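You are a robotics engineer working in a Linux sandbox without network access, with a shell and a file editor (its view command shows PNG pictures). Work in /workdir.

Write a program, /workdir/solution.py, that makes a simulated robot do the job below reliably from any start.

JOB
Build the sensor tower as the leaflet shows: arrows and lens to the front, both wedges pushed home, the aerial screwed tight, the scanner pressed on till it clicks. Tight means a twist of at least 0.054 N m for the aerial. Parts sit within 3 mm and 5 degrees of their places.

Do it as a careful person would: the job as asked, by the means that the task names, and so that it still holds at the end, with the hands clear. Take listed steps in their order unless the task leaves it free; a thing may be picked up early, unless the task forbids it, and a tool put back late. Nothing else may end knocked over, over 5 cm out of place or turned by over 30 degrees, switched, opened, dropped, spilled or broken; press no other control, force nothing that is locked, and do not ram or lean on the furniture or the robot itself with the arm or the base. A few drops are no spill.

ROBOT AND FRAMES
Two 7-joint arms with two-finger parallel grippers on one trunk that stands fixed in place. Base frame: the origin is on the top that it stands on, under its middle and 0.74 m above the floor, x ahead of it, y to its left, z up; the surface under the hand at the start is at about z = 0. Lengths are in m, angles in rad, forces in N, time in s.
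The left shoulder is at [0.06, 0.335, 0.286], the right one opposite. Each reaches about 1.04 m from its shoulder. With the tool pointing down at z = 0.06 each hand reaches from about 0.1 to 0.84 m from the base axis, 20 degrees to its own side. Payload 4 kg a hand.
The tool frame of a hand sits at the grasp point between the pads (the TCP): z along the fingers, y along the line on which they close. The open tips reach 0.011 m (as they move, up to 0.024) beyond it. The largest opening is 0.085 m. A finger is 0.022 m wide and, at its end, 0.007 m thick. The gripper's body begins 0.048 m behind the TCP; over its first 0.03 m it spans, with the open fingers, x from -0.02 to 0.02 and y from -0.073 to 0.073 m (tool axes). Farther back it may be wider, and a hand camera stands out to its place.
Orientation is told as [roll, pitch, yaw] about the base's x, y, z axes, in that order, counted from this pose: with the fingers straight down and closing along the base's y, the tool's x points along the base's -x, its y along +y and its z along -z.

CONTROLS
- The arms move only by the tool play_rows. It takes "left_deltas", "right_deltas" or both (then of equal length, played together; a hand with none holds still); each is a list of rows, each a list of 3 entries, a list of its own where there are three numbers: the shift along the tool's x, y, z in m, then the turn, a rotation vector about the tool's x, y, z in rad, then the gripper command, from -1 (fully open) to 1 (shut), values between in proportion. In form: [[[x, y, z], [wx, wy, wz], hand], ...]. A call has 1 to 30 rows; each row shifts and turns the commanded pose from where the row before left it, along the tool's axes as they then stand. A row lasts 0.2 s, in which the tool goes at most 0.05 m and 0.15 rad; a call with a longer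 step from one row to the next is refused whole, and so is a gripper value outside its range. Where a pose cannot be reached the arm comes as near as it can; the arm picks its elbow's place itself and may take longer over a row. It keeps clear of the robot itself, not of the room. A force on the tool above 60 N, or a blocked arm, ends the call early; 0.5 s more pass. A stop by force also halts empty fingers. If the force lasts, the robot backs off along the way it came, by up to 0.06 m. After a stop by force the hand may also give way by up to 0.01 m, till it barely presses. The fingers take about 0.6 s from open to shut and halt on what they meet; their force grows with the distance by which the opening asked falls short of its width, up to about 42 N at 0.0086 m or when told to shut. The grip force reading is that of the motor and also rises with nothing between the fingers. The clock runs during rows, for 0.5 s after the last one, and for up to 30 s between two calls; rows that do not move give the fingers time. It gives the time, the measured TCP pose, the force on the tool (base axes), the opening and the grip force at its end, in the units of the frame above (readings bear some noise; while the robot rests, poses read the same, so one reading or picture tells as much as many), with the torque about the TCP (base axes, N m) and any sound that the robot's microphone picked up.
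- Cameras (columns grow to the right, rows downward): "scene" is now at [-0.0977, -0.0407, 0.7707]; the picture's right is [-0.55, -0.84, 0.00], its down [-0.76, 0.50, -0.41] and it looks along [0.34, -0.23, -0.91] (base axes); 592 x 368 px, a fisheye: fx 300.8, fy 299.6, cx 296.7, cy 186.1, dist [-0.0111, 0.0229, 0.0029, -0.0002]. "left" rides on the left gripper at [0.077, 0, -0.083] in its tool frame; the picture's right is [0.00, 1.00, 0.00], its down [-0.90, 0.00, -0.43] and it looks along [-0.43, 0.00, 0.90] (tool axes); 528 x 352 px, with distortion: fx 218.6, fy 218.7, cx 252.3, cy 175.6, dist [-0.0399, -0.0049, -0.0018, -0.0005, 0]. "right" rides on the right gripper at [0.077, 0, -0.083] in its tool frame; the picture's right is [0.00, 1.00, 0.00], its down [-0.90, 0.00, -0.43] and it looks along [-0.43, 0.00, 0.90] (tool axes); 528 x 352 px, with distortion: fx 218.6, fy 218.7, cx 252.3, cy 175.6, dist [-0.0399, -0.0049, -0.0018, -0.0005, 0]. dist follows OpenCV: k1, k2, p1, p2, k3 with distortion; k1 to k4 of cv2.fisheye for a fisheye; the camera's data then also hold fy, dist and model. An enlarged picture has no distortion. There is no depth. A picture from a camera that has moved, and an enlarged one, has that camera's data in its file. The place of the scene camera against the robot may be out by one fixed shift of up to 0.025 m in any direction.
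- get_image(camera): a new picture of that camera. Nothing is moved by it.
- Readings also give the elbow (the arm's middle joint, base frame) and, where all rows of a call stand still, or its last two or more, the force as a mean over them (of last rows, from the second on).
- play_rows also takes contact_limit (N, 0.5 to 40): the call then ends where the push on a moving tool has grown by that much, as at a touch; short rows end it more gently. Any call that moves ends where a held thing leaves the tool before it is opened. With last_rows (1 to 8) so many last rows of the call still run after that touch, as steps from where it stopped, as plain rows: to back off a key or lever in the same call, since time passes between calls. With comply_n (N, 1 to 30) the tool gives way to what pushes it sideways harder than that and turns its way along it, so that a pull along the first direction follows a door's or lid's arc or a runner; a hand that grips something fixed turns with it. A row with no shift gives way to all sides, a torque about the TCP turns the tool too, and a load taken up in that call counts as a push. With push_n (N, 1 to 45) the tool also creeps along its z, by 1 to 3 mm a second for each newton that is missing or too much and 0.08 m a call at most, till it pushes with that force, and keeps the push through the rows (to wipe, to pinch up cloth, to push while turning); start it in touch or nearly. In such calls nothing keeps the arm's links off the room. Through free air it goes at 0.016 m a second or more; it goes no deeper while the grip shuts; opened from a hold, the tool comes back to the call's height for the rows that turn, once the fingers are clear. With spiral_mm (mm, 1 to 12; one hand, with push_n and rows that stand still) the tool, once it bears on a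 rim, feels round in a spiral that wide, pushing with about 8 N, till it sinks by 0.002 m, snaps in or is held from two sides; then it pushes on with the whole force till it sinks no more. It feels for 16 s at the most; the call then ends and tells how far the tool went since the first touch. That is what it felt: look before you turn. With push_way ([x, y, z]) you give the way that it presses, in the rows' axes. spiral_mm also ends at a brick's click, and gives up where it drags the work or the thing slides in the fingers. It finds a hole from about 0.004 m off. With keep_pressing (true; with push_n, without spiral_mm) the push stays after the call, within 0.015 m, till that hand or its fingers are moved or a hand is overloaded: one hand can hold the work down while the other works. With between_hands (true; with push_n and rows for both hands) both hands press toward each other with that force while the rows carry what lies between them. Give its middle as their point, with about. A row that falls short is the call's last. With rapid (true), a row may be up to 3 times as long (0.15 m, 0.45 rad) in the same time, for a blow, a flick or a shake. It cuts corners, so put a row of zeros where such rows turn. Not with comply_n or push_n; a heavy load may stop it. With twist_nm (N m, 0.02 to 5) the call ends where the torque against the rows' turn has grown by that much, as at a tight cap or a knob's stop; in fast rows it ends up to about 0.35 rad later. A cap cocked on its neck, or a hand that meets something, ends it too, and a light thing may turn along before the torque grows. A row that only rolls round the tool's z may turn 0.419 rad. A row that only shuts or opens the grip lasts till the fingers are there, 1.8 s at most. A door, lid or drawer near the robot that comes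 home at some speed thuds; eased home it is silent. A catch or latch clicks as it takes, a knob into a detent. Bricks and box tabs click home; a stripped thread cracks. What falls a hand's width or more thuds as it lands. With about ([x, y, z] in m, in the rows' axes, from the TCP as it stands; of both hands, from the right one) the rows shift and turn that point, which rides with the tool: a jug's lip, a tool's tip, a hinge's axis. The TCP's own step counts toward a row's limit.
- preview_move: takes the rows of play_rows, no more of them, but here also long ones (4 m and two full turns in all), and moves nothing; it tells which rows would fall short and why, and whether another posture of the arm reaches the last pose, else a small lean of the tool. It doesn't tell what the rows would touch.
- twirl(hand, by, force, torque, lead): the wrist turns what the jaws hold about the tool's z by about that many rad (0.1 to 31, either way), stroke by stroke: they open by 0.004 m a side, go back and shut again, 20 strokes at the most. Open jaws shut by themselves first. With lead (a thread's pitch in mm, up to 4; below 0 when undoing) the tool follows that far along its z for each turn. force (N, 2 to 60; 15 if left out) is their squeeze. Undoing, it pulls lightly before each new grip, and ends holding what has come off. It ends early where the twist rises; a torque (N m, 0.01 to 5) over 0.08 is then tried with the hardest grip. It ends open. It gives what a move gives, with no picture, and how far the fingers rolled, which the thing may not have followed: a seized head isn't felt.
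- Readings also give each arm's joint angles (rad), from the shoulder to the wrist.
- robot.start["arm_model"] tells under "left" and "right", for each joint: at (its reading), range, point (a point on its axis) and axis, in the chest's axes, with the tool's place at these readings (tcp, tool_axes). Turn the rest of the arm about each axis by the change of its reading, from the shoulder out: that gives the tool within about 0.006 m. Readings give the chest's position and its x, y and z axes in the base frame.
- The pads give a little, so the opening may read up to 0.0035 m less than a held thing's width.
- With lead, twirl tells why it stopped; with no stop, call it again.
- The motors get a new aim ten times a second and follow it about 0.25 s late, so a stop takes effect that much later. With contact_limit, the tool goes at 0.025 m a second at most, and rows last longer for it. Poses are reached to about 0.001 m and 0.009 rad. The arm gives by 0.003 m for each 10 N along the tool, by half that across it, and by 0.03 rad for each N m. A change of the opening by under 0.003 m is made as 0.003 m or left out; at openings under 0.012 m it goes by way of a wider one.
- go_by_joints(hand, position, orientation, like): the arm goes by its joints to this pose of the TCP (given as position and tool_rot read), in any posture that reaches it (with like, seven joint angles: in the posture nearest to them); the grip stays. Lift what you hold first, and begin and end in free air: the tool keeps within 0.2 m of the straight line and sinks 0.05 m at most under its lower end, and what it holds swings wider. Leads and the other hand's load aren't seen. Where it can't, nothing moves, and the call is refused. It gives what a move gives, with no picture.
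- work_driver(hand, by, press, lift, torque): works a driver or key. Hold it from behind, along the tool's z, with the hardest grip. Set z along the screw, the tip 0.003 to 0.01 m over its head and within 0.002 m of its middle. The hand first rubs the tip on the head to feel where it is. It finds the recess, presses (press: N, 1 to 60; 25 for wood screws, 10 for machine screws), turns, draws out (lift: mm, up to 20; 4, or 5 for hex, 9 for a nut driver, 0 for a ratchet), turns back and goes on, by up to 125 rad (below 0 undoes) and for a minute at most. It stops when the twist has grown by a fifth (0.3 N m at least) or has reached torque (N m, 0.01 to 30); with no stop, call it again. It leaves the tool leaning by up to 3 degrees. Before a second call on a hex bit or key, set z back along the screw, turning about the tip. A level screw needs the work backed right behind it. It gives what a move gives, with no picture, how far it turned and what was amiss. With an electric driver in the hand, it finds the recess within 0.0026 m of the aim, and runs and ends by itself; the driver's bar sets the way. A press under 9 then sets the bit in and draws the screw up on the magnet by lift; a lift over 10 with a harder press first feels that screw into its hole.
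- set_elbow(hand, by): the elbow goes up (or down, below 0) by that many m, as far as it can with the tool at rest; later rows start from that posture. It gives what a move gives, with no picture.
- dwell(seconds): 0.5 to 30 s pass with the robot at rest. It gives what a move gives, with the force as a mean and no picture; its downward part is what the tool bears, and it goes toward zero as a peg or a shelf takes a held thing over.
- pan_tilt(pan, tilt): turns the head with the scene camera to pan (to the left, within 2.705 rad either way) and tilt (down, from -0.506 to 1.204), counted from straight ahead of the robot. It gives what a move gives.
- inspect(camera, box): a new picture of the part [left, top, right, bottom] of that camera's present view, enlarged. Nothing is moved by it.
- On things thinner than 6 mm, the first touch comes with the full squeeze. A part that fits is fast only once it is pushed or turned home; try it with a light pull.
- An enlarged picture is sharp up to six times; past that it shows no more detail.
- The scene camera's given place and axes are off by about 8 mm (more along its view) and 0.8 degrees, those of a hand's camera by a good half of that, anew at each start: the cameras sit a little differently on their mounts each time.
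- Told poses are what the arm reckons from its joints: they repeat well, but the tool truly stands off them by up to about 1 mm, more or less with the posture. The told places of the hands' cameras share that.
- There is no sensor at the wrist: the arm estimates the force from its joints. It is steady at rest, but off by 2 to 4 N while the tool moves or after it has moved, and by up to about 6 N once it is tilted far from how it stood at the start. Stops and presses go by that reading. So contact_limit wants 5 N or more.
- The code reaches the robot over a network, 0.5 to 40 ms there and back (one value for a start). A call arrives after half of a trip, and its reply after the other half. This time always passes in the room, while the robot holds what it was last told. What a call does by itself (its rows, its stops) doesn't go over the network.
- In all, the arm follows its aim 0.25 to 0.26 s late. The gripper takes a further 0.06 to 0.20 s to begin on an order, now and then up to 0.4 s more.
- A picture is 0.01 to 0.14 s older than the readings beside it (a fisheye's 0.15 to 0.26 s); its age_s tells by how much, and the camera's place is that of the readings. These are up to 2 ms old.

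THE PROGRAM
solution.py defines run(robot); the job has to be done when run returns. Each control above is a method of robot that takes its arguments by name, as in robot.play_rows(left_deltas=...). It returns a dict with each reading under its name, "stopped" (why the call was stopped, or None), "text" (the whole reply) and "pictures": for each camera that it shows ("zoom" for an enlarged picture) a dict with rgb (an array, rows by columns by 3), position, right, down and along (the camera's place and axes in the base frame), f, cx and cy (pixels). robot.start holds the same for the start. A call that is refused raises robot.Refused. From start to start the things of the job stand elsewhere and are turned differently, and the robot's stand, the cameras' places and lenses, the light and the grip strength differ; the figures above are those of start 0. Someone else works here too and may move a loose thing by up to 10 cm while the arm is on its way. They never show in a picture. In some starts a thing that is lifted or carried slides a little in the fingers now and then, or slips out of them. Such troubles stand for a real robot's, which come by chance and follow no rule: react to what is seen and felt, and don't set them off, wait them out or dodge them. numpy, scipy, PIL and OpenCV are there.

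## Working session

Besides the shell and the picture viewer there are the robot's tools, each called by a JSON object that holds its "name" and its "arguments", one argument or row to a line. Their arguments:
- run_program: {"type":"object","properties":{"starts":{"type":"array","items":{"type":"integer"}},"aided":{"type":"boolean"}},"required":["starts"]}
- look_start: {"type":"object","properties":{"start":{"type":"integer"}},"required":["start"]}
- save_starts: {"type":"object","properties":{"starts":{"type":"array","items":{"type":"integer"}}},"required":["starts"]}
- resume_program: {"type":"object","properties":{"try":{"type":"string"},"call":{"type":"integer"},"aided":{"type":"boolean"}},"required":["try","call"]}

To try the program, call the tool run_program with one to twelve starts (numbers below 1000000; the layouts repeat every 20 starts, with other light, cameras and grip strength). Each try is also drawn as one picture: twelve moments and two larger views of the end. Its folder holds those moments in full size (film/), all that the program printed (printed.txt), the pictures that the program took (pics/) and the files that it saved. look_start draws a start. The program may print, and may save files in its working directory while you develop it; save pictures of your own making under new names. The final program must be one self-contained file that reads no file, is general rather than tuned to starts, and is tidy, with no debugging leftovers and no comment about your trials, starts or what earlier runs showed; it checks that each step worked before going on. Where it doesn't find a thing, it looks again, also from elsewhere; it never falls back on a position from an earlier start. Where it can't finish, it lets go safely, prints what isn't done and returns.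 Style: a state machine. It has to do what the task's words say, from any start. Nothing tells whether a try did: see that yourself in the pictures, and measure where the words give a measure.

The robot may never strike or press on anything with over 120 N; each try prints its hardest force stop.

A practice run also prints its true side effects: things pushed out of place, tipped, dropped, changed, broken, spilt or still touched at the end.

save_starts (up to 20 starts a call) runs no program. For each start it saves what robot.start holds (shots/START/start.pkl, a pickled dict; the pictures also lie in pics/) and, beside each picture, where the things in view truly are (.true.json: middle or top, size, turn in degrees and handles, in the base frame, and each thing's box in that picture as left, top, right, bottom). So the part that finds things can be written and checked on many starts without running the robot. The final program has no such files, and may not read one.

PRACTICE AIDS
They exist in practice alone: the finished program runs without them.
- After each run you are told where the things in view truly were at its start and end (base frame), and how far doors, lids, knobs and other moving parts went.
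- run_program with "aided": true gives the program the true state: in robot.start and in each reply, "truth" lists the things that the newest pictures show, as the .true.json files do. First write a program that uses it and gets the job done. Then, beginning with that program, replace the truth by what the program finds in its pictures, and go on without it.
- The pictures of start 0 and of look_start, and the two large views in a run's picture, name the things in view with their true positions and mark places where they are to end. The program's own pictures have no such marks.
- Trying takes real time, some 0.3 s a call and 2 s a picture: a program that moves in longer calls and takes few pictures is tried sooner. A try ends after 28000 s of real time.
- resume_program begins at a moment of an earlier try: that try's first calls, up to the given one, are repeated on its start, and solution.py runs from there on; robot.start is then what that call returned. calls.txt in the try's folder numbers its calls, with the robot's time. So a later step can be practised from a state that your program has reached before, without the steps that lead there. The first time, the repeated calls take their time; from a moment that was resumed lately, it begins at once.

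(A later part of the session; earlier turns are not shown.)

{"name": "run_program", "arguments": {
  "starts": [407,408,409,410,412,414,415,416,417,419]
}}

```text
start 407: the program ran to its end; ended at 833 s after 439 calls; force stops 0; side effects: none; picture: runs/054_start407/film.png
truly, at the start (base frame, m): tower base middle [0.269, -0.074, 0.011], turned -91.0 degrees; gyro module middle [0.418, -0.04, 0.011], turned -93.0 degrees; tabbed side wall middle [0.383, 0.23, 0.07], turned -90.0 degrees; tabbed side wall middle [0.433, 0.23, 0.07], turned -90.0 degrees; notched front panel middle [0.283, 0.231, 0.047], turned -90.0 degrees; windowed rear panel middle [0.333, 0.231, 0.047], turned -90.0 degrees; camera middle [0.101, -0.142, 0.015], turned 173.0 degrees; roof plate middle [0.34, -0.277, 0.012], turned -87.0 degrees; wedge middle [0.299, -0.42, 0.013], turned -105.0 degrees; wedge middle [0.482, -0.351, 0.013], turned -52.0 degrees; laser scanner middle [0.267, 0.071, 0.024], turned -100.0 degrees; aerial middle [0.408, 0.138, 0.055], turned -90.0 degrees; leaflet middle [0.584, -0.055, 0.133], turned -90.0 degrees; panel holder middle [0.358, 0.216, 0.017], turned -90.0 degrees
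truly, at the end (base frame, m): tower base middle [0.269, -0.073, 0.011], turned -90.0 degrees; gyro module middle [0.269, -0.074, 0.028], turned -90.0 degrees; tabbed side wall middle [0.269, -0.118, 0.063], turned 180.0 degrees; tabbed side wall middle [0.269, -0.028, 0.063], turned 180.0 degrees; notched front panel middle [0.224, -0.073, 0.052], turned -90.0 degrees; windowed rear panel middle [0.314, -0.073, 0.052], turned -90.0 degrees; camera middle [0.217, -0.072, 0.071], turned -90.0 degrees; roof plate middle [0.269, -0.073, 0.099], turned -90.0 degrees; wedge middle [0.269, -0.121, 0.112], turned -90.0 degrees; wedge middle [0.268, -0.025, 0.112], turned 90.0 degrees; laser scanner middle [0.269, -0.073, 0.123], turned -121.0 degrees; aerial middle [0.315, -0.129, 0.145], turned -73.0 degrees
carry: the arm was stopped: stopped (left hand): the held thing left the tool; the commanded pose is now the measured one
lower: the tower isn't where it was
The tower is built.

start 408: the program ran to its end; ended at 731 s after 387 calls; force stops 0; side effects: none; picture: runs/054_start408/film.png
truly, at the start (base frame, m): tower base middle [0.339, 0.088, 0.011], turned -91.0 degrees; gyro module middle [0.069, -0.085, 0.011], turned -110.0 degrees; tabbed side wall middle [0.381, 0.31, 0.07], turned -89.0 degrees; tabbed side wall middle [0.431, 0.311, 0.07], turned -89.0 degrees; notched front panel middle [0.281, 0.31, 0.047], turned -89.0 degrees; windowed rear panel middle [0.331, 0.31, 0.047], turned -89.0 degrees; camera middle [0.239, -0.09, 0.015], turned -4.0 degrees; roof plate middle [0.391, -0.164, 0.012], turned -86.0 degrees; wedge middle [0.226, -0.289, 0.013], turned -114.0 degrees; wedge middle [0.408, -0.308, 0.013],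 turned -97.0 degrees; laser scanner middle [0.161, 0.111, 0.024], turned -90.0 degrees; aerial middle [0.406, 0.219, 0.055], turned -89.0 degrees; panel holder middle [0.356, 0.295, 0.017], turned -89.0 degrees; leaflet middle [0.582, 0.037, 0.133], turned -89.0 degrees
truly, at the end (base frame, m): tower base middle [0.338, 0.087, 0.011], turned -92.0 degrees; tabbed side wall middle [0.337, 0.042, 0.063], turned 178.0 degrees; tabbed side wall middle [0.339, 0.132, 0.063], turned 178.0 degrees; notched front panel middle [0.293, 0.088, 0.052], turned -92.0 degrees; windowed rear panel middle [0.383, 0.086, 0.052], turned -92.0 degrees; camera middle [0.287, 0.088, 0.071], turned -92.0 degrees; roof plate middle [0.338, 0.087, 0.099], turned -91.0 degrees; wedge middle [0.339, 0.136, 0.112], turned 88.0 degrees; wedge middle [0.337, 0.039, 0.112], turned -90.0 degrees; laser scanner middle [0.338, 0.087, 0.123], turned -101.0 degrees; aerial middle [0.382, 0.03, 0.145], turned -75.0 degrees
The tower is built.

start 409: the program ran to its end; ended at 737 s after 380 calls; force stops 0; side effects: none; picture: runs/054_start409/film.png
truly, at the start (base frame, m): tower base middle [0.313, 0.091, 0.011], turned -100.0 degrees; gyro module middle [0.169, 0.14, 0.011], turned -146.0 degrees; tabbed side wall middle [0.372, 0.389, 0.07], turned -79.0 degrees; tabbed side wall middle [0.421, 0.398, 0.07], turned -79.0 degrees; notched front panel middle [0.274, 0.37, 0.047], turned -79.0 degrees; windowed rear panel middle [0.323, 0.379, 0.047], turned -79.0 degrees; camera middle [0.113, -0.116, 0.015], turned -102.0 degrees; roof plate middle [0.366, -0.123, 0.012], turned -94.0 degrees; wedge middle [0.28, -0.278, 0.013], turned -90.0 degrees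; wedge middle [0.406, -0.276, 0.013], turned -73.0 degrees; laser scanner middle [0.134, 0.242, 0.024], turned -143.0 degrees; aerial middle [0.414, 0.303, 0.055], turned -79.0 degrees; panel holder middle [0.35, 0.369, 0.017], turned -79.0 degrees; leaflet middle [0.584, 0.095, 0.133], turned -90.0 degrees
truly, at the end (base frame, m): tower base middle [0.313, 0.091, 0.011], turned -100.0 degrees; tabbed side wall middle [0.305, 0.047, 0.063], turned 170.0 degrees; tabbed side wall middle [0.32, 0.136, 0.063], turned 170.0 degrees; notched front panel middle [0.268, 0.099, 0.052], turned -100.0 degrees; windowed rear panel middle [0.357, 0.084, 0.052], turned -100.0 degrees; camera middle [0.263, 0.099, 0.071], turned -100.0 degrees; roof plate middle [0.312, 0.091, 0.099], turned -100.0 degrees; wedge middle [0.304, 0.044, 0.112], turned -100.0 degrees; wedge middle [0.32, 0.139, 0.112], turned 81.0 degrees; laser scanner middle [0.312, 0.091, 0.123], turned -177.0 degrees; aerial middle [0.348, 0.028, 0.145], turned -114.0 degrees
The tower is built.

start 410: the program ran to its end; ended at 749 s after 389 calls; force stops 0; side effects: none; picture: runs/054_start410/film.png
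truly, at the start (base frame, m): tower base middle [0.328, 0.079, 0.011], turned 88.0 degrees; gyro module middle [0.186, 0.031, 0.011], turned -74.0 degrees; tabbed side wall middle [0.38, 0.312, 0.07], turned -89.0 degrees; tabbed side wall middle [0.43, 0.312, 0.07], turned -89.0 degrees; notched front panel middle [0.28, 0.311, 0.047], turned -89.0 degrees; windowed rear panel middle [0.33, 0.311, 0.047], turned -89.0 degrees; camera middle [0.122, 0.06, 0.015], turned -141.0 degrees; roof plate middle [0.336, -0.124, 0.012], turned -94.0 degrees; wedge middle [0.249, -0.275, 0.013], turned -108.0 degrees; wedge middle [0.437, -0.167, 0.013], turned -70.0 degrees; laser scanner middle [0.164, 0.207, 0.024], turned -1.0 degrees; aerial middle [0.406, 0.22, 0.055], turned -89.0 degrees; panel holder middle [0.356, 0.297, 0.017], turned -89.0 degrees; leaflet middle [0.58, 0.094, 0.133], turned -88.0 degrees
truly, at the end (base frame, m): tower base middle [0.329, 0.08, 0.011], turned 88.0 degrees; tabbed side wall middle [0.331, 0.125, 0.063], turned 178.0 degrees; tabbed side wall middle [0.328, 0.035, 0.063], turned 178.0 degrees; notched front panel middle [0.374, 0.079, 0.052], turned -92.0 degrees; windowed rear panel middle [0.284, 0.082, 0.052], turned -92.0 degrees; roof plate middle [0.329, 0.08, 0.099], turned 88.0 degrees; wedge middle [0.327, 0.032, 0.112], turned -92.0 degrees; wedge middle [0.33, 0.129, 0.112], turned 88.0 degrees; laser scanner middle [0.329, 0.08, 0.123], turned -41.0 degrees; aerial middle [0.285, 0.138, 0.145], turned -136.0 degrees
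The tower is built.

start 412: the program ran to its end; ended at 864 s after 445 calls; force stops 0; side effects: none; picture: runs/054_start412/film.png
truly, at the start (base frame, m): tower base middle [0.3, 0.033, 0.011], turned -90.0 degrees; gyro module middle [0.132, -0.116, 0.011], turned 161.0 degrees; tabbed side wall middle [0.365, 0.339, 0.07], turned -89.0 degrees; tabbed side wall middle [0.415, 0.339, 0.07], turned -89.0 degrees; notched front panel middle [0.265, 0.337, 0.047], turned -89.0 degrees; windowed rear panel middle [0.315, 0.338, 0.047], turned -89.0 degrees; camera middle [0.195, -0.229, 0.015], turned 60.0 degrees; roof plate middle [0.375, -0.17, 0.012], turned -90.0 degrees; wedge middle [0.243, -0.325, 0.013], turned -124.0 degrees; wedge middle [0.459, -0.294, 0.013], turned -55.0 degrees; laser scanner middle [0.155, 0.175, 0.024], turned -122.0 degrees; aerial middle [0.391, 0.247, 0.055], turned -89.0 degrees; leaflet middle [0.574, -0.011, 0.133], turned -92.0 degrees; panel holder middle [0.34, 0.323, 0.017], turned -89.0 degrees
truly, at the end (base frame, m): tower base middle [0.3, 0.033, 0.011], turned -90.0 degrees; tabbed side wall middle [0.301, -0.012, 0.063], turned -180.0 degrees; tabbed side wall middle [0.3, 0.078, 0.063], turned -180.0 degrees; notched front panel middle [0.255, 0.033, 0.052], turned -90.0 degrees; windowed rear panel middle [0.345, 0.033, 0.052], turned -90.0 degrees; camera middle [0.249, 0.032, 0.071], turned -90.0 degrees; roof plate middle [0.3, 0.033, 0.099], turned -89.0 degrees; wedge middle [0.299, 0.081, 0.112], turned 91.0 degrees; wedge middle [0.3, -0.015, 0.112], turned -89.0 degrees; laser scanner middle [0.3, 0.033, 0.123], turned -162.0 degrees; aerial middle [0.346, -0.023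, 0.145], turned -58.0 degrees
carry: the arm was stopped: stopped (left hand): the held thing left the tool; the commanded pose is now the measured one
The tower is built.

start 414: the program ran to its end; ended at 740 s after 385 calls; force stops 0; side effects: none; picture: runs/054_start414/film.png
truly, at the start (base frame, m): tower base middle [0.29, 0.045, 0.011], turned -90.0 degrees; gyro module middle [0.141, -0.067, 0.011], turned 134.0 degrees; tabbed side wall middle [0.372, 0.287, 0.07], turned -87.0 degrees; tabbed side wall middle [0.422, 0.289, 0.07], turned -87.0 degrees; notched front panel middle [0.272, 0.282, 0.047], turned -87.0 degrees; windowed rear panel middle [0.322, 0.284, 0.047], turned -87.0 degrees; camera middle [0.271, -0.145, 0.015], turned 44.0 degrees; roof plate middle [0.375, -0.17, 0.012], turned -90.0 degrees; wedge middle [0.254, -0.289, 0.013], turned -109.0 degrees; wedge middle [0.351, -0.331, 0.013], turned -53.0 degrees; laser scanner middle [0.153, 0.153, 0.024], turned -68.0 degrees; aerial middle [0.402, 0.196, 0.055], turned -87.0 degrees; leaflet middle [0.584, 0.045, 0.133], turned -90.0 degrees; panel holder middle [0.348, 0.271, 0.017], turned -87.0 degrees
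truly, at the end (base frame, m): tower base middle [0.29, 0.044, 0.011], turned -90.0 degrees; gyro module middle [0.29, 0.044, 0.028], turned -90.0 degrees; tabbed side wall middle [0.289, -0.001, 0.063], turned -180.0 degrees; tabbed side wall middle [0.289, 0.089, 0.063], turned -180.0 degrees; notched front panel middle [0.245, 0.044, 0.052], turned -90.0 degrees; windowed rear panel middle [0.335, 0.044, 0.052], turned -90.0 degrees; camera middle [0.239, 0.044, 0.071], turned -90.0 degrees; roof plate middle [0.289, 0.044, 0.099], turned -90.0 degrees; wedge middle [0.289, -0.004, 0.112], turned -90.0 degrees; wedge middle [0.289, 0.092, 0.112], turned 90.0 degrees; laser scanner middle [0.289, 0.044, 0.123], turned -109.0 degrees; aerial middle [0.335, -0.012, 0.145], turned -134.0 degrees
The tower is built.

start 415: the program ran to its end; ended at 766 s after 395 calls; force stops 0; side effects: none; picture: runs/054_start415/film.png
truly, at the start (base frame, m): tower base middle [0.304, 0.031, 0.011], turned -85.0 degrees; gyro module middle [0.061, 0.106, 0.011], turned 177.0 degrees; tabbed side wall middle [0.325, 0.284, 0.07], turned -82.0 degrees; tabbed side wall middle [0.374, 0.291, 0.07], turned -82.0 degrees; notched front panel middle [0.226, 0.27, 0.047], turned -82.0 degrees; windowed rear panel middle [0.275, 0.277, 0.047], turned -82.0 degrees; camera middle [0.157, -0.079, 0.015], turned -170.0 degrees; roof plate middle [0.306, -0.172, 0.012], turned -86.0 degrees; wedge middle [0.21, -0.313, 0.013], turned -58.0 degrees; wedge middle [0.435, -0.294, 0.013], turned -116.0 degrees; laser scanner middle [0.13, 0.23, 0.024], turned -73.0 degrees; aerial middle [0.363, 0.197, 0.055], turned -82.0 degrees; leaflet middle [0.534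, 0.045, 0.133], turned -90.0 degrees; panel holder middle [0.302, 0.266, 0.017], turned -82.0 degrees
truly, at the end (base frame, m): tower base middle [0.303, 0.031, 0.011], turned -85.0 degrees; tabbed side wall middle [0.308, -0.013, 0.063], turned -175.0 degrees; tabbed side wall middle [0.299, 0.076, 0.063], turned -175.0 degrees; notched front panel middle [0.259, 0.027, 0.052], turned -84.0 degrees; camera middle [0.253, 0.027, 0.071], turned -84.0 degrees; roof plate middle [0.303, 0.031, 0.099], turned -84.0 degrees; wedge middle [0.308, -0.016, 0.112], turned -84.0 degrees; wedge middle [0.298, 0.079, 0.112], turned 96.0 degrees; laser scanner middle [0.303, 0.031, 0.123], turned -113.0 degrees; aerial middle [0.355, -0.02, 0.145], turned -129.0 degrees
The tower is built.

start 416: the program ran to its end; ended at 876 s after 434 calls; force stops 0; side effects: none; picture: runs/054_start416/film.png
truly, at the start (base frame, m): tower base middle [0.243, 0.114, 0.011], turned -3.0 degrees; gyro module middle [-0.012, 0.105, 0.011], turned 70.0 degrees; tabbed side wall middle [0.28, 0.361, 0.07], turned -89.0 degrees; tabbed side wall middle [0.33, 0.362, 0.07], turned -89.0 degrees; notched front panel middle [0.18, 0.359, 0.047], turned -89.0 degrees; windowed rear panel middle [0.23, 0.36, 0.047], turned -89.0 degrees; camera middle [0.047, -0.126, 0.015], turned -145.0 degrees; roof plate middle [0.234, -0.112, 0.012], turned -73.0 degrees; wedge middle [0.179, -0.297, 0.013], turned -82.0 degrees; wedge middle [0.291, -0.291, 0.013], turned -60.0 degrees; laser scanner middle [0.014, 0.216, 0.024], turned -67.0 degrees; aerial middle [0.307, 0.269, 0.055], turned -89.0 degrees; leaflet middle [0.474, 0.117, 0.133], turned -91.0 degrees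; panel holder middle [0.255, 0.345, 0.017], turned -89.0 degrees
truly, at the end (base frame, m): tower base middle [0.246, 0.113, 0.011], turned -3.0 degrees; tabbed side wall middle [0.29, 0.112, 0.063], turned -93.0 degrees; tabbed side wall middle [0.201, 0.115, 0.063], turned -93.0 degrees; windowed rear panel middle [0.248, 0.158, 0.052], turned 177.0 degrees; camera middle [0.243, 0.063, 0.071], turned -3.0 degrees; roof plate middle [0.245, 0.113, 0.099], turned -2.0 degrees; wedge middle [0.293, 0.111, 0.112], turned -2.0 degrees; wedge middle [0.197, 0.115, 0.112], turned 178.0 degrees; laser scanner middle [0.245, 0.113, 0.123], turned -118.0 degrees; aerial middle [0.303, 0.157, 0.145], turned -90.0 degrees
The tower is built.

start 417: the program ran to its end; ended at 747 s after 386 calls; force stops 0; side effects: none; picture: runs/054_start417/film.png
truly, at the start (base frame, m): tower base middle [0.29, 0.039, 0.011], turned -94.0 degrees; gyro module middle [0.135, -0.011, 0.011], turned 93.0 degrees; tabbed side wall middle [0.375, 0.316, 0.07], turned -92.0 degrees; tabbed side wall middle [0.425, 0.314, 0.07], turned -92.0 degrees; notched front panel middle [0.276, 0.321, 0.047], turned -92.0 degrees; windowed rear panel middle [0.325, 0.318, 0.047], turned -92.0 degrees; camera middle [0.119, -0.121, 0.015], turned -109.0 degrees; roof plate middle [0.322, -0.18, 0.012], turned -88.0 degrees; wedge middle [0.201, -0.185, 0.013], turned -95.0 degrees; wedge middle [0.365, -0.309, 0.013], turned -72.0 degrees; laser scanner middle [0.133, 0.079, 0.024], turned -54.0 degrees; aerial middle [0.397, 0.223, 0.055], turned -92.0 degrees; leaflet middle [0.574, 0.048, 0.133], turned -89.0 degrees; panel holder middle [0.35, 0.302, 0.017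], turned -92.0 degrees
truly, at the end (base frame, m): tower base middle [0.289, 0.039, 0.011], turned -94.0 degrees; gyro module middle [0.289, 0.039, 0.028], turned -94.0 degrees; tabbed side wall middle [0.286, -0.005, 0.063], turned 176.0 degrees; tabbed side wall middle [0.292, 0.085, 0.063], turned 176.0 degrees; notched front panel middle [0.244, 0.043, 0.052], turned -94.0 degrees; windowed rear panel middle [0.334, 0.037, 0.052], turned -94.0 degrees; camera middle [0.239, 0.044, 0.071], turned -94.0 degrees; roof plate middle [0.289, 0.04, 0.099], turned -94.0 degrees; wedge middle [0.292, 0.091, 0.112], turned 88.0 degrees; wedge middle [0.286, -0.009, 0.112], turned -93.0 degrees; laser scanner middle [0.289, 0.04, 0.123], turned -56.0 degrees; aerial middle [0.332, -0.019, 0.145], turned -92.0 degrees
The tower is built.

start 419: the program ran to its end; ended at 834 s after 421 calls; force stops 0; side effects: none; picture: runs/054_start419/film.png
truly, at the start (base frame, m): tower base middle [0.273, 0.075, 0.011], turned -86.0 degrees; gyro module middle [0.216, -0.133, 0.011], turned 93.0 degrees; tabbed side wall middle [0.323, 0.316, 0.07], turned -108.0 degrees; tabbed side wall middle [0.371, 0.301, 0.07], turned -108.0 degrees; notched front panel middle [0.228, 0.347, 0.047], turned -108.0 degrees; windowed rear panel middle [0.276, 0.331, 0.047], turned -108.0 degrees; camera middle [0.111, -0.023, 0.015], turned -112.0 degrees; roof plate middle [0.34, -0.127, 0.012], turned -87.0 degrees; wedge middle [0.23, -0.276, 0.013], turned -116.0 degrees; wedge middle [0.212, -0.345, 0.013], turned -97.0 degrees; laser scanner middle [0.047, 0.136, 0.024], turned -137.0 degrees; aerial middle [0.319, 0.221, 0.055], turned -108.0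 degrees; leaflet middle [0.534, 0.045, 0.133], turned -90.0 degrees; panel holder middle [0.295, 0.309, 0.017], turned -108.0 degrees
truly, at the end (base frame, m): tower base middle [0.274, 0.075, 0.011], turned -86.0 degrees; gyro module middle [0.274, 0.076, 0.028], turned -86.0 degrees; tabbed side wall middle [0.277, 0.031, 0.063], turned -176.0 degrees; tabbed side wall middle [0.27, 0.121, 0.063], turned -176.0 degrees; notched front panel middle [0.229, 0.073, 0.052], turned -86.0 degrees; windowed rear panel middle [0.319, 0.079, 0.052], turned -86.0 degrees; camera middle [0.223, 0.072, 0.071], turned -86.0 degrees; roof plate middle [0.274, 0.076, 0.099], turned -85.0 degrees; wedge middle [0.27, 0.124, 0.112], turned 95.0 degrees; wedge middle [0.277, 0.028, 0.112], turned -85.0 degrees; laser scanner middle [0.274, 0.076, 0.123], turned -147.0 degrees; aerial middle [0.324, 0.024, 0.145], turned -158.0 degrees
The tower is built.
```

```bash
cd /workdir && python audit.py 054 "{407:(0.269,-0.073,-90),408:(0.338,0.087,-92),409:(0.313,0.091,-100),410:(0.329,0.08,88),412:(0.3,0.033,-90),414:(0.29,0.044,-90),415:(0.303,0.031,-85),416:(0.246,0.113,-3),417:(0.289,0.039,-94),419:(0.274,0.075,-86)}" && ls runs/054_start407 && for s in 407 412; do echo == $s; cat runs/054_start$s/printed.txt; grep -nE "left the tool|thud" runs/054_start$s/calls.txt | cut -c1-260; done; echo; for d in runs/054_start*; do echo $d $(grep -ciE "thud" $d/calls.txt) $(grep -ciE "click" $d/calls.txt) $(grep -ciE "crack" $d/calls.txt); grep -iE "twirl" $d/calls.txt | cut -c1-260; done
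```

```text
calls.txt
film
film.png
pics
printed.txt
solution.py
== 407
carry: the arm was stopped: stopped (left hand): the held thing left the tool; the commanded pose is now the measured one
lower: the tower isn't where it was
The tower is built.
== 412
carry: the arm was stopped: stopped (left hand): the held thing left the tool; the commanded pose is now the measured one
The tower is built.

runs/054_start407 0 0 0
391 697.3 s twirl
392 747.4 s twirl
393 758.0 s twirl
runs/054_start408 0 0 0
340 597.9 s twirl
341 648.1 s twirl
342 658.8 s twirl
runs/054_start409 0 0 0
328 589.0 s twirl
329 639.5 s twirl
330 650.7 s twirl
runs/054_start410 0 0 0
336 603.1 s twirl
337 652.7 s twirl
338 663.9 s twirl
runs/054_start412 0 0 0
398 728.3 s twirl
399 779.7 s twirl
400 790.6 s twirl
runs/054_start414 0 0 0
333 595.9 s twirl
334 646.3 s twirl
335 656.9 s twirl
runs/054_start415 0 0 0
342 617.0 s twirl
343 667.2 s twirl
344 678.4 s twirl
runs/054_start416 0 0 0
372 704.3 s twirl
373 753.8 s twirl
374 765.0 s twirl
runs/054_start417 0 0 0
338 610.8 s twirl
339 662.0 s twirl
340 672.9 s twirl
runs/054_start419 0 0 0
366 684.5 s twirl
367 735.0 s twirl
368 746.1 s twirl
```

View /workdir/m.png

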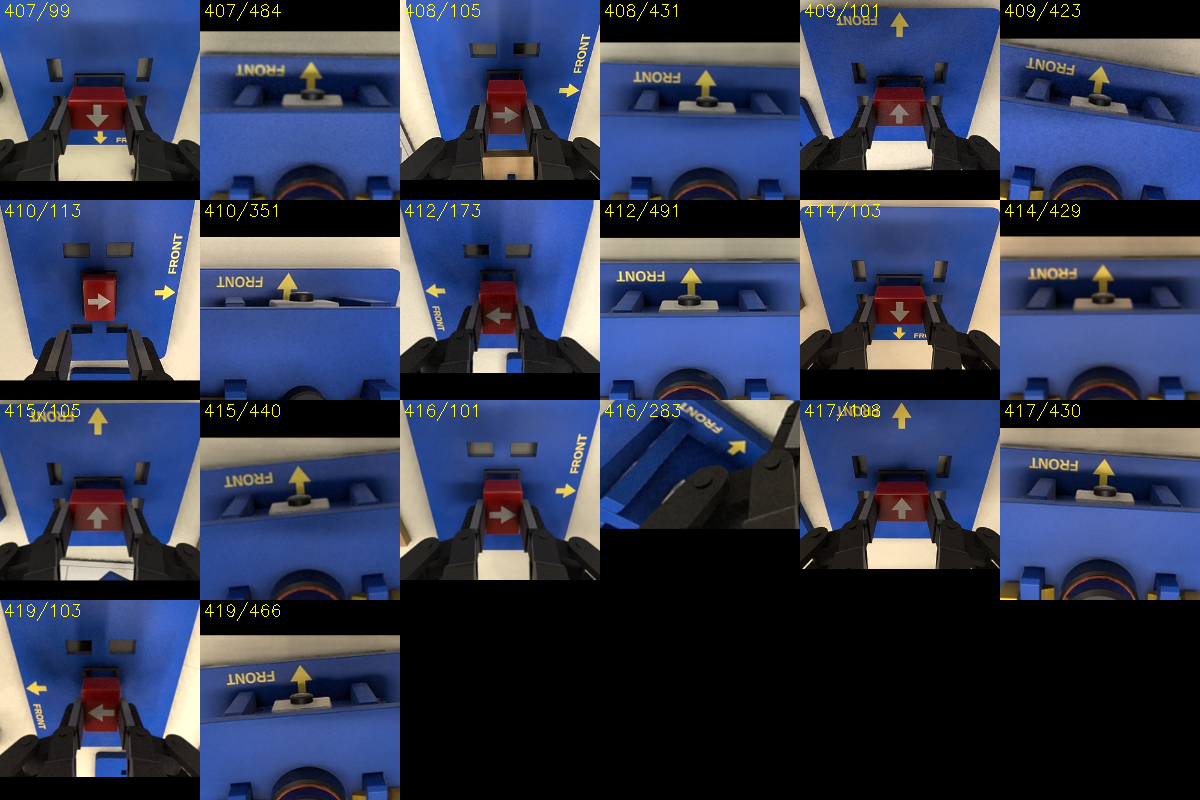

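View /workdir/runs/054_start410/film.png

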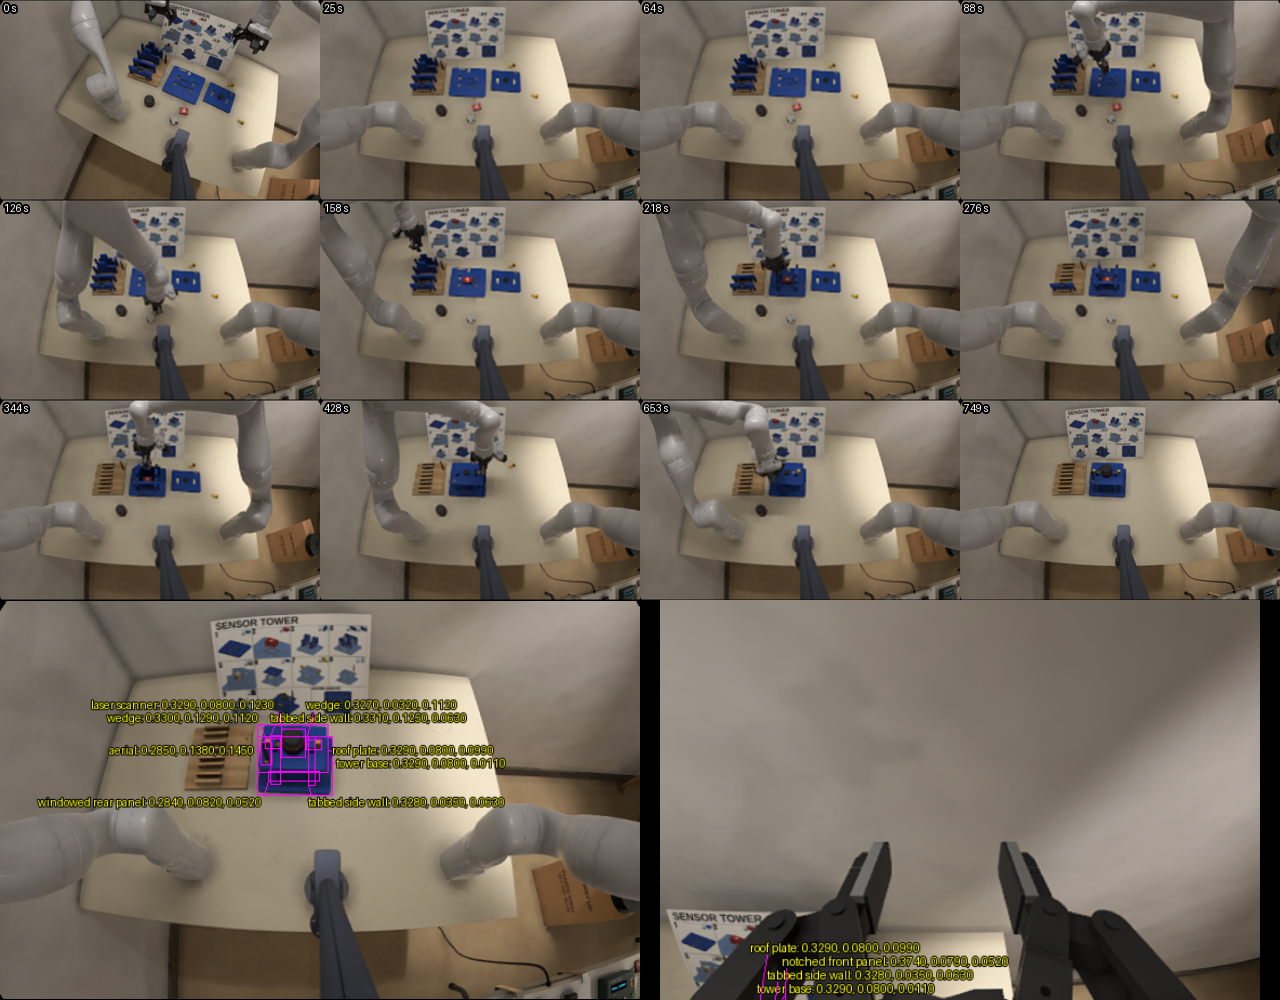

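View /workdir/runs/054_start407/film.png

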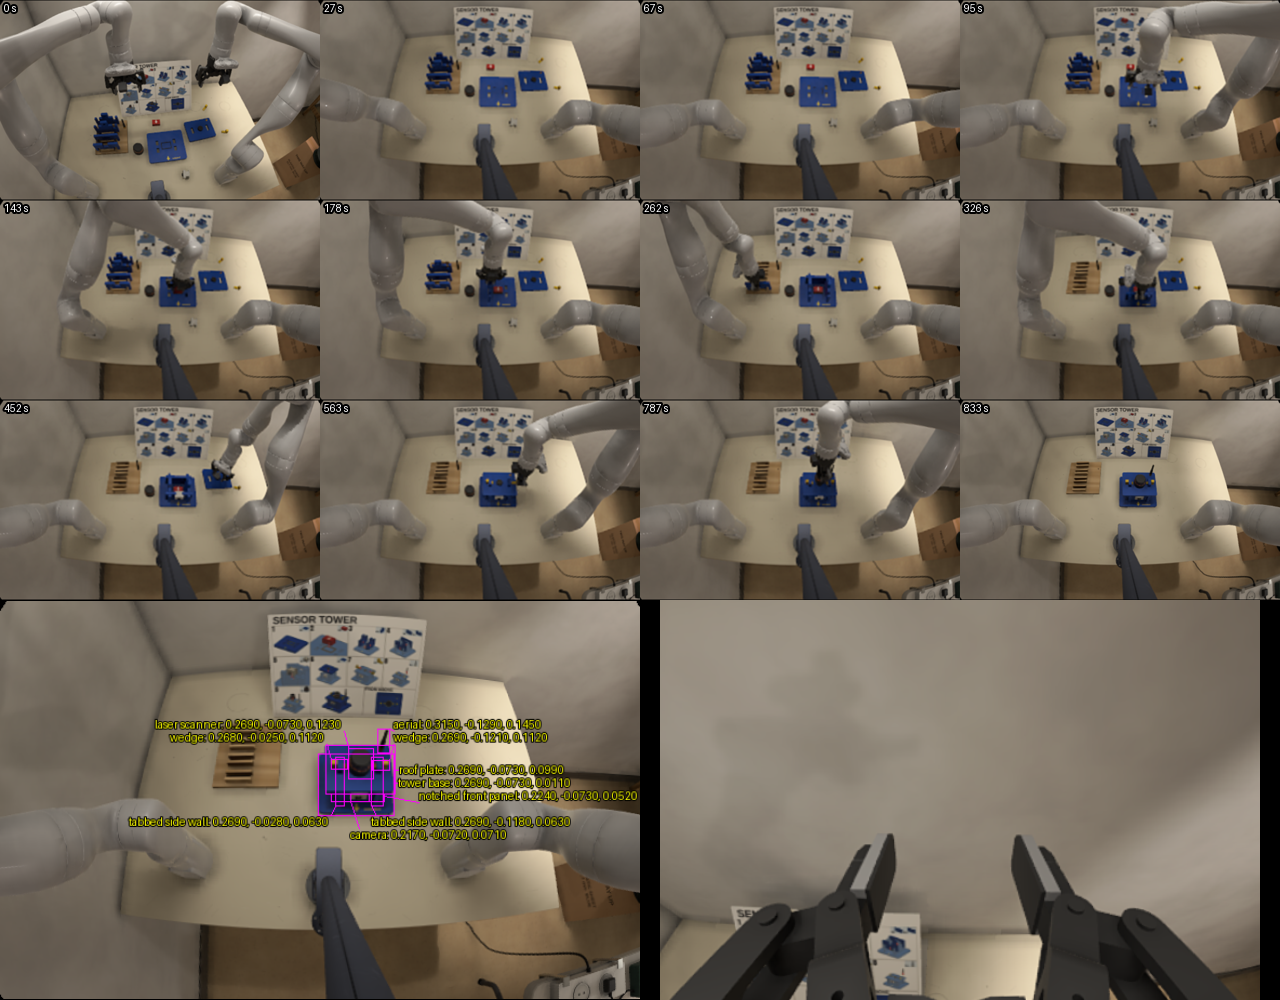

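```bash
cd /workdir && cat sheet.py | head -30; grep -n "isn't where it was" -B22 -A8 solution.py | sed -n 1,90p; for s in 407 412; do echo == $s; ls runs/054_start$s/pics | grep -c png; ls runs/054_start$s/pics | grep scene.png | tr '\n' ' '; echo; grep -n "pan_tilt" runs/054_start$s/calls.txt | tr '\n' ';'; echo; done
```

```text
# usage: sheet.py RUN from to [cols] [w] -> m.png contact sheet of the program's pictures
import sys,glob,cv2,numpy as np
d=glob.glob(f'/workdir/runs/{sys.argv[1]}*')[0]; a,b=int(sys.argv[2]),int(sys.argv[3]); cols=int(sys.argv[4]) if len(sys.argv)>4 else 5; w=int(sys.argv[5]) if len(sys.argv)>5 else 300
ims=[]
for f in sorted(glob.glob(d+'/pics/*.png')):
    k=int(f.split('/')[-1].split('_')[0])
    if a<=k<=b:
        im=cv2.imread(f); h=int(w*.72); s=min(w/im.shape[1],h/im.shape[0]); im=cv2.resize(im,None,fx=s,fy=s,interpolation=cv2.INTER_AREA)
        o=np.zeros((h,w,3),np.uint8); o[:im.shape[0],:im.shape[1]]=np.clip(im[:h,:w]*1.4,0,255); cv2.putText(o,str(k),(3,18),0,.6,(0,255,255),2); ims.append(o)
while len(ims)%cols: ims.append(ims[0]*0)
cv2.imwrite('/workdir/m.png',np.vstack([np.hstack(ims[i:i+cols]) for i in range(0,len(ims),cols)]))
1843-        """Pictures of the space round this place from three sides, by the hand that gets round it best."""
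1844-        world, views = self.world, []
1845-        rounds = [(arm, world.vantages(arm, centre, min(0.35, 0.2 + half), 3)) for arm in self.arms]
1846-        arm, postures = max(rounds, key=lambda pair: np.ptp([q[6] for q in pair[1]] or [0]) + (pair[0] is self.arm))
1847-        for q in postures:
1848-            self.use(arm)
1849-            self.travel(q)
1850-            if not views:
1851-                self.sight.view_tower(arm)
1852-            views.append(arm.look(square(*centre[:2], half, centre[2], centre[2])))
1853-        return views
1854-
1855-    def measure(self):
1856-        """Looks at the held part and the tower together, and renews the goal."""
1857-        arm, part, world = self.arm, self.part, self.world
1858-        self.check_hold()
1859-        seen = self.sight.held(arm, part, self.hold, self.plan.grip)
1860-        if seen is None:
1861-            raise Trouble(f"the {part.name} isn't seen in the hand")
1862-        self.hold = seen
1863-        base = self.sight.mates(arm, part, self.hold)
1864-        if base is None:
1865:            raise Trouble("the tower isn't where it was")
1866-        self.goal = world.seat(part, self.goal.turn, base)
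1867-
1868-    def way(self):
1869-        return self.goal.T[:3, :3] @ self.part.kind.way
1870-
1871-    def short(self):
1872-        """How far the held part still is from its seat."""
1873-        return (self.goal.T - self.arm.T @ self.hold)[:3, 3] @ self.way()
--
1987-        arm, start, end, shape, by = push
1988-        self.use(arm)
1989-        arm.set_gap(0)
1990-        self.travel(world.posture(arm, start.T @ shift(z=-HOVER), start.swivel))
1991-        self.ease((start.T, 0.004))
1992-        self.ease((end, 0.003), (end @ shift(z=-HOVER), 0.005), limit=TOUCH if shape is part.shape else 15)
1993-        self.mishaps[part] += 1
1994-        if shape is part.shape:
1995-            part.lose(shift(*by) @ part.T)
1996-        else:
1997-            world.base = shift(*by) @ world.base
1998-            self.sight.view_tower(arm)
1999-        return self.survey
2000-
2001-    def approach(self):
2002-        """Brings the open hand over the part and measures it from there."""
2003-        arm, grip, pick = self.plan[:3]
2004-        part, planned = self.part, self.part.T
2005-        self.use(arm)
2006-        arm.set_gap(self.world.opening(part, pick.T, grip.width)[0])
2007-        self.travel(self.world.posture(arm, pick.T @ shift(z=-HOVER), pick.swivel))
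2008-        if not self.sight.loose(arm, part, True):
2009:            raise Trouble(f"the {part.name} isn't where it was")
2010-        distance, angle = apart(planned, part.T)
2011-        self.tool = part.T @ inv(planned) @ pick.T
2012-        gap, room = self.world.opening(part, self.tool, grip.width)
2013-        if distance > 0.015 or angle > 15 * DEG or room < 0 or gap < arm.gap - 0.005:
2014-            self.mishaps[part] += 0.5
2015-            return self.choose
2016-        return self.grasp
2017-
== 407
140
000_scene.png 
9:9 20.4 s pan_tilt;
== 412
133
000_scene.png 
9:9 21.2 s pan_tilt;
```

View /workdir/runs/054_start412/film.png

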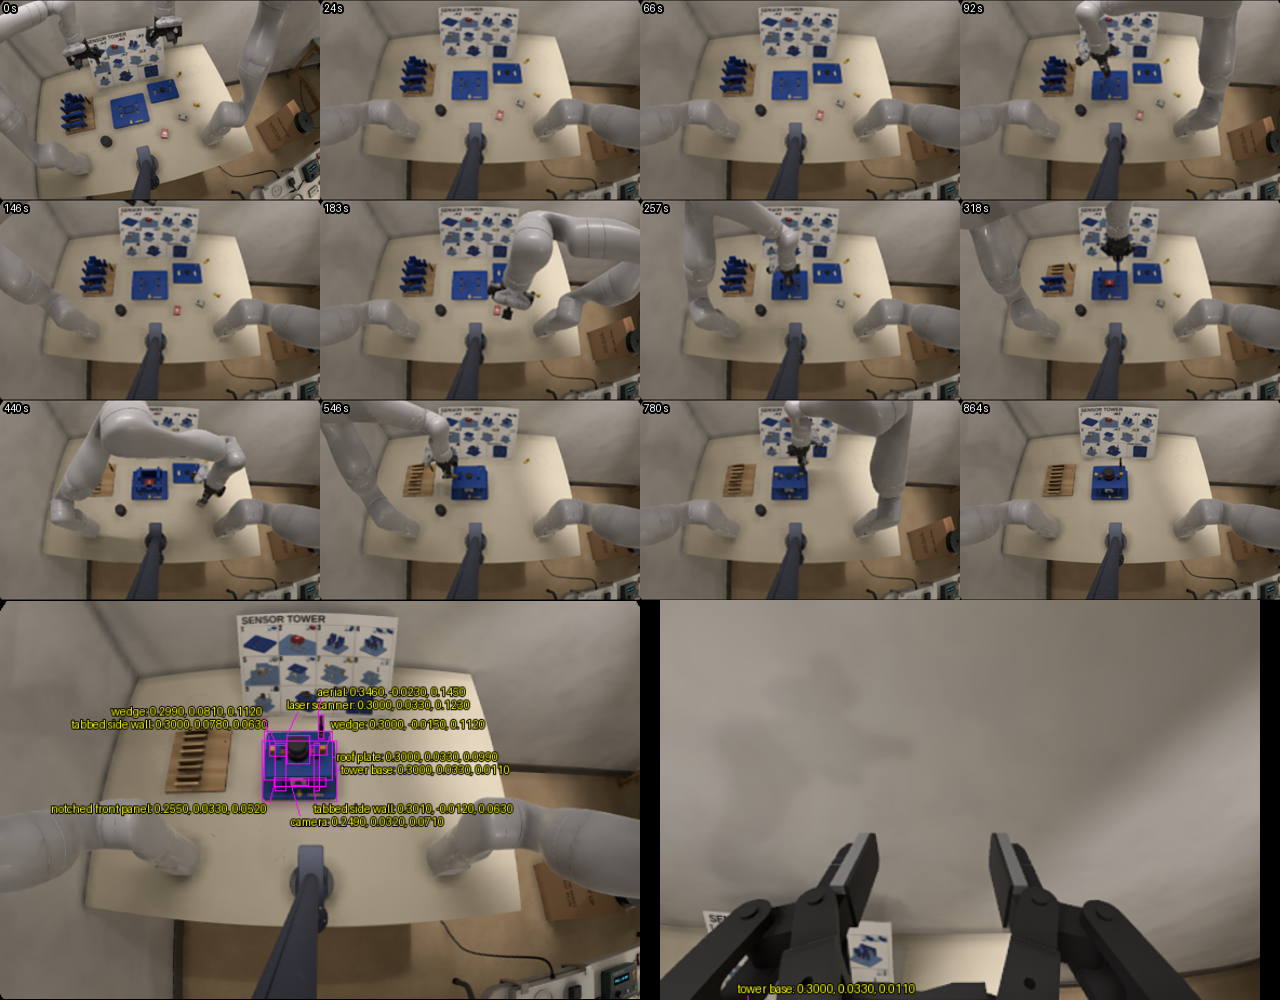

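```bash
cd /workdir && ls runs/054_start407/pics | grep png | tr '\n' ' ' | cut -c1-2200; python sheet.py 054_start407 195 345 8 200
```

```text
000_left.png 000_right.png 000_scene.png 013_zoom.png 014_zoom.png 015_zoom.png 016_zoom.png 017_zoom.png 018_zoom.png 019_zoom.png 020_zoom.png 021_zoom.png 022_zoom.png 023_zoom.png 030_zoom.png 036_zoom.png 043_zoom.png 055_zoom.png 061_zoom.png 068_zoom.png 074_zoom.png 075_zoom.png 077_zoom.png 078_zoom.png 079_zoom.png 080_zoom.png 081_zoom.png 082_zoom.png 083_zoom.png 088_zoom.png 092_zoom.png 098_zoom.png 099_zoom.png 102_zoom.png 103_zoom.png 109_zoom.png 114_zoom.png 117_zoom.png 125_zoom.png 126_zoom.png 129_zoom.png 130_zoom.png 136_zoom.png 140_zoom.png 144_zoom.png 150_zoom.png 151_zoom.png 155_zoom.png 156_zoom.png 161_zoom.png 165_zoom.png 168_zoom.png 174_zoom.png 175_zoom.png 178_zoom.png 179_zoom.png 186_zoom.png 189_zoom.png 193_zoom.png 199_zoom.png 200_zoom.png 203_zoom.png 204_zoom.png 211_zoom.png 217_zoom.png 220_zoom.png 227_zoom.png 228_zoom.png 231_zoom.png 232_zoom.png 238_zoom.png 242_zoom.png 245_zoom.png 257_zoom.png 258_zoom.png 259_zoom.png 260_zoom.png 261_zoom.png 262_zoom.png 263_zoom.png 269_zoom.png 270_zoom.png 275_zoom.png 281_zoom.png 291_zoom.png 292_zoom.png 297_zoom.png 303_zoom.png 306_zoom.png 310_zoom.png 317_zoom.png 318_zoom.png 321_zoom.png 322_zoom.png 328_zoom.png 334_zoom.png 337_zoom.png 345_zoom.png 346_zoom.png 349_zoom.png 350_zoom.png 353_zoom.png 354_zoom.png 360_zoom.png 367_zoom.png 371_zoom.png 374_zoom.png 380_zoom.png 381_zoom.png 385_zoom.png 386_zoom.png 388_zoom.png 390_zoom.png 391_zoom.png 394_zoom.png 395_zoom.png 398_zoom.png 399_zoom.png 405_zoom.png 412_zoom.png 416_zoom.png 419_zoom.png 425_zoom.png 426_zoom.png 429_zoom.png 430_zoom.png 433_zoom.png 434_zoom.png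 444_zoom.png 449_zoom.png 452_zoom.png 458_zoom.png 459_zoom.png 463_zoom.png 464_zoom.png 471_zoom.png 473_zoom.png 474_zoom.png 479_zoom.png 484_zoom.png 
```

View /workdir/m.png

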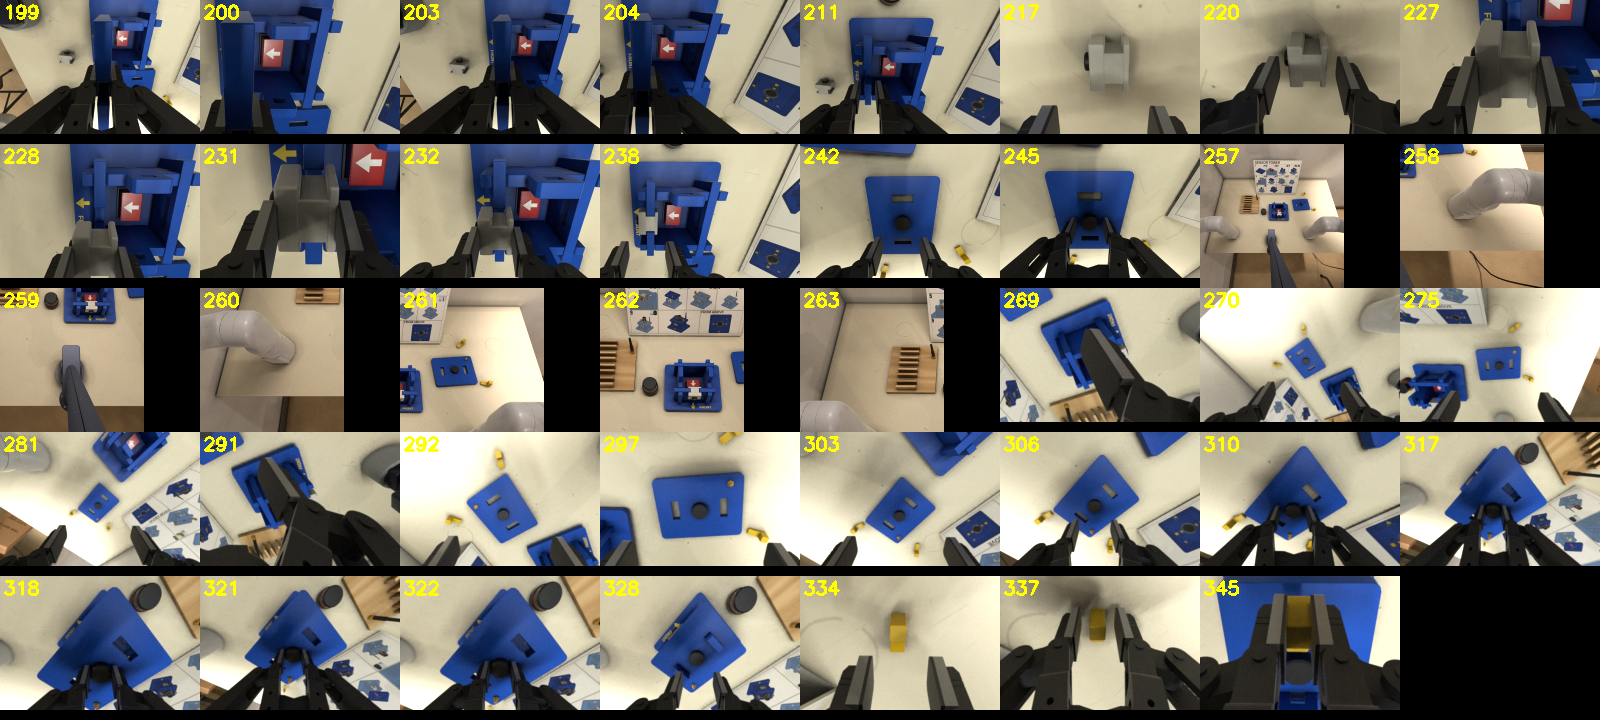

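```bash
cd /workdir && python sheet.py 054_start407 345 490 8 200; sed -n 1873,1935p solution.py; grep -n "def lower" -A42 solution.py
```

```text
        return (self.goal.T - self.arm.T @ self.hold)[:3, 3] @ self.way()

    def lined_up(self, short):
        """The tool's pose with the held part this far before its seat."""
        return shift(*-short * self.way()) @ self.goal.T @ inv(self.hold)

    def advance(self, limit):
        """Moves the part on towards its seat till it touches, slowly where it may meet something."""
        start, short = self.arm.aim, self.short()
        marks = [(mark + margin, step) for mark in [*self.part.kind.entries, 0.0]
                 for margin, step in ((0.005, 0.004), (-0.003, 0.001))]
        legs = []
        for left, step in marks:
            if left < min([short] + [gone for gone, _ in legs]):
                legs.append((left, step))
        self.arm.glide(*((shift(*self.way() * (short - left)) @ start, step) for left, step in legs),
                       contact_limit=limit)
        self.check_hold()

    def press(self, rows, force, **options):
        self.arm.stand(rows, push_n=force, push_way=(self.way() @ self.arm.T[:3, :3]).tolist(), **options)
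        self.check_hold()

    # ---- getting to know the workplace

    def begin(self):
        self.use(None)
        for arm in self.arms:
            self.swing(arm, arm.PARKED)
        self.world.base = None
        self.sight.face_table()
        self.sight.room()
        self.sight.survey()
        return self.calibrate

    def calibrate(self):
        """Looks at the base from several sides with each hand, to learn how the cameras sit."""
        world = self.world
        for arm in self.arms:
            self.use(arm)
            seen = []
            for q in world.vantages(arm, world.base[:3, 3], 0.3, 3):
                self.travel(q)
                view = arm.look(corners_of([(BASE, world.base)], 0.03))
                start = self.sight.roughly(view, (0.004, 0.02, 0.02)).T
                found = fit([view], world.tower(), start, [0.005] * 3 + [0.02] * 3, 0.004, [(COLUMN, HERE)])
                if found.support > 0.7:
                    seen.append((view, found))
                    world.base = levelled(found.T)
            if len(seen) < 2:
                raise Trouble("the base isn't seen from the hand")
            self.sight.calibrate_hand(arm, seen)
        self.use(None)
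        self.sight.calibrate_head()
        self.sight.room()
        return self.survey

    def survey(self):
        """Looks over the table from the head, with both arms out of the way."""
        self.use(None)
        self.sight.loose_parts(self.sight.survey())
        return self.choose

2062:    def lower(self):
2063-        """Brings the part from above the tower to just before where it goes in."""
2064-        self.measure()
2065-        self.arm.glide((self.goal.over @ inv(self.hold), 0.005))
2066-        self.ease((self.goal.near @ inv(self.hold), 0.005))
2067-        self.measure()
2068-        self.arm.glide((self.goal.near @ inv(self.hold), 0.002))
2069-        return self.slide_in if self.part.shape is WEDGE else self.sink
2070-
2071-    def arrived(self):
2072-        """Whether the held part has gone in as far as it goes by just sinking."""
2073-        if self.short() > self.part.kind.stop + SEATED:
2074-            self.measure()
2075-        return self.short() < self.part.kind.stop + SEATED
2076-
2077-    def sink(self):
2078-        """Lowers the part onto its seat. Where it catches, it is pushed, felt into place, and tried a little aside."""
2079-        steps = (lambda: self.advance(8), lambda: self.press(3, 10), lambda: self.press(5, 10, spiral_mm=3))
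2080-        for x, y in ((0, 0), (1, 0), (-1, 0), (0, 1), (0, -1), (0, 0)):
2081-            for step in steps if x == y else steps[:2]:
2082-                step()
2083-                if self.arrived():
2084-                    return {AERIAL: self.screw_on, SCANNER: self.press_on}.get(self.part.shape, self.release)
2085-            self.arm.glide((shift(x * MM, y * MM) @ self.lined_up(self.short() + 0.003), 0.002))
2086-        raise Trouble(f"the {self.part.name} doesn't go in")
2087-
2088-    def slide_in(self):
2089-        """Starts a wedge through its tab. The light tower would slide along unfelt, so this goes by sight."""
2090-        stop = self.part.kind.stop
2091-        if self.short() > stop:
2092-            self.arm.glide((shift(z=0.8 * MM) @ self.lined_up(stop), 0.002), contact_limit=10)
2093-            self.measure()
2094-        if self.short() > stop + 0.003:
2095-            raise Trouble(f"the {self.part.name} doesn't go in")
2096-        return self.release
2097-
2098-    def screw_on(self):
2099-        """Twirls the aerial till it is tight at a fresh grip, too."""
2100-        arm, part = self.arm, self.part
2101-        self.hold, part.T = None, self.goal.T
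2102-        for _ in range(5):
2103-            reply = self.link.call("twirl", hand=arm.name, by=28.0, force=20, torque=TWIST, lead=PITCH)
2104-            arm.aim, arm.grip = arm.T, 1 - 2 * arm.gap / FULL_GAP
```

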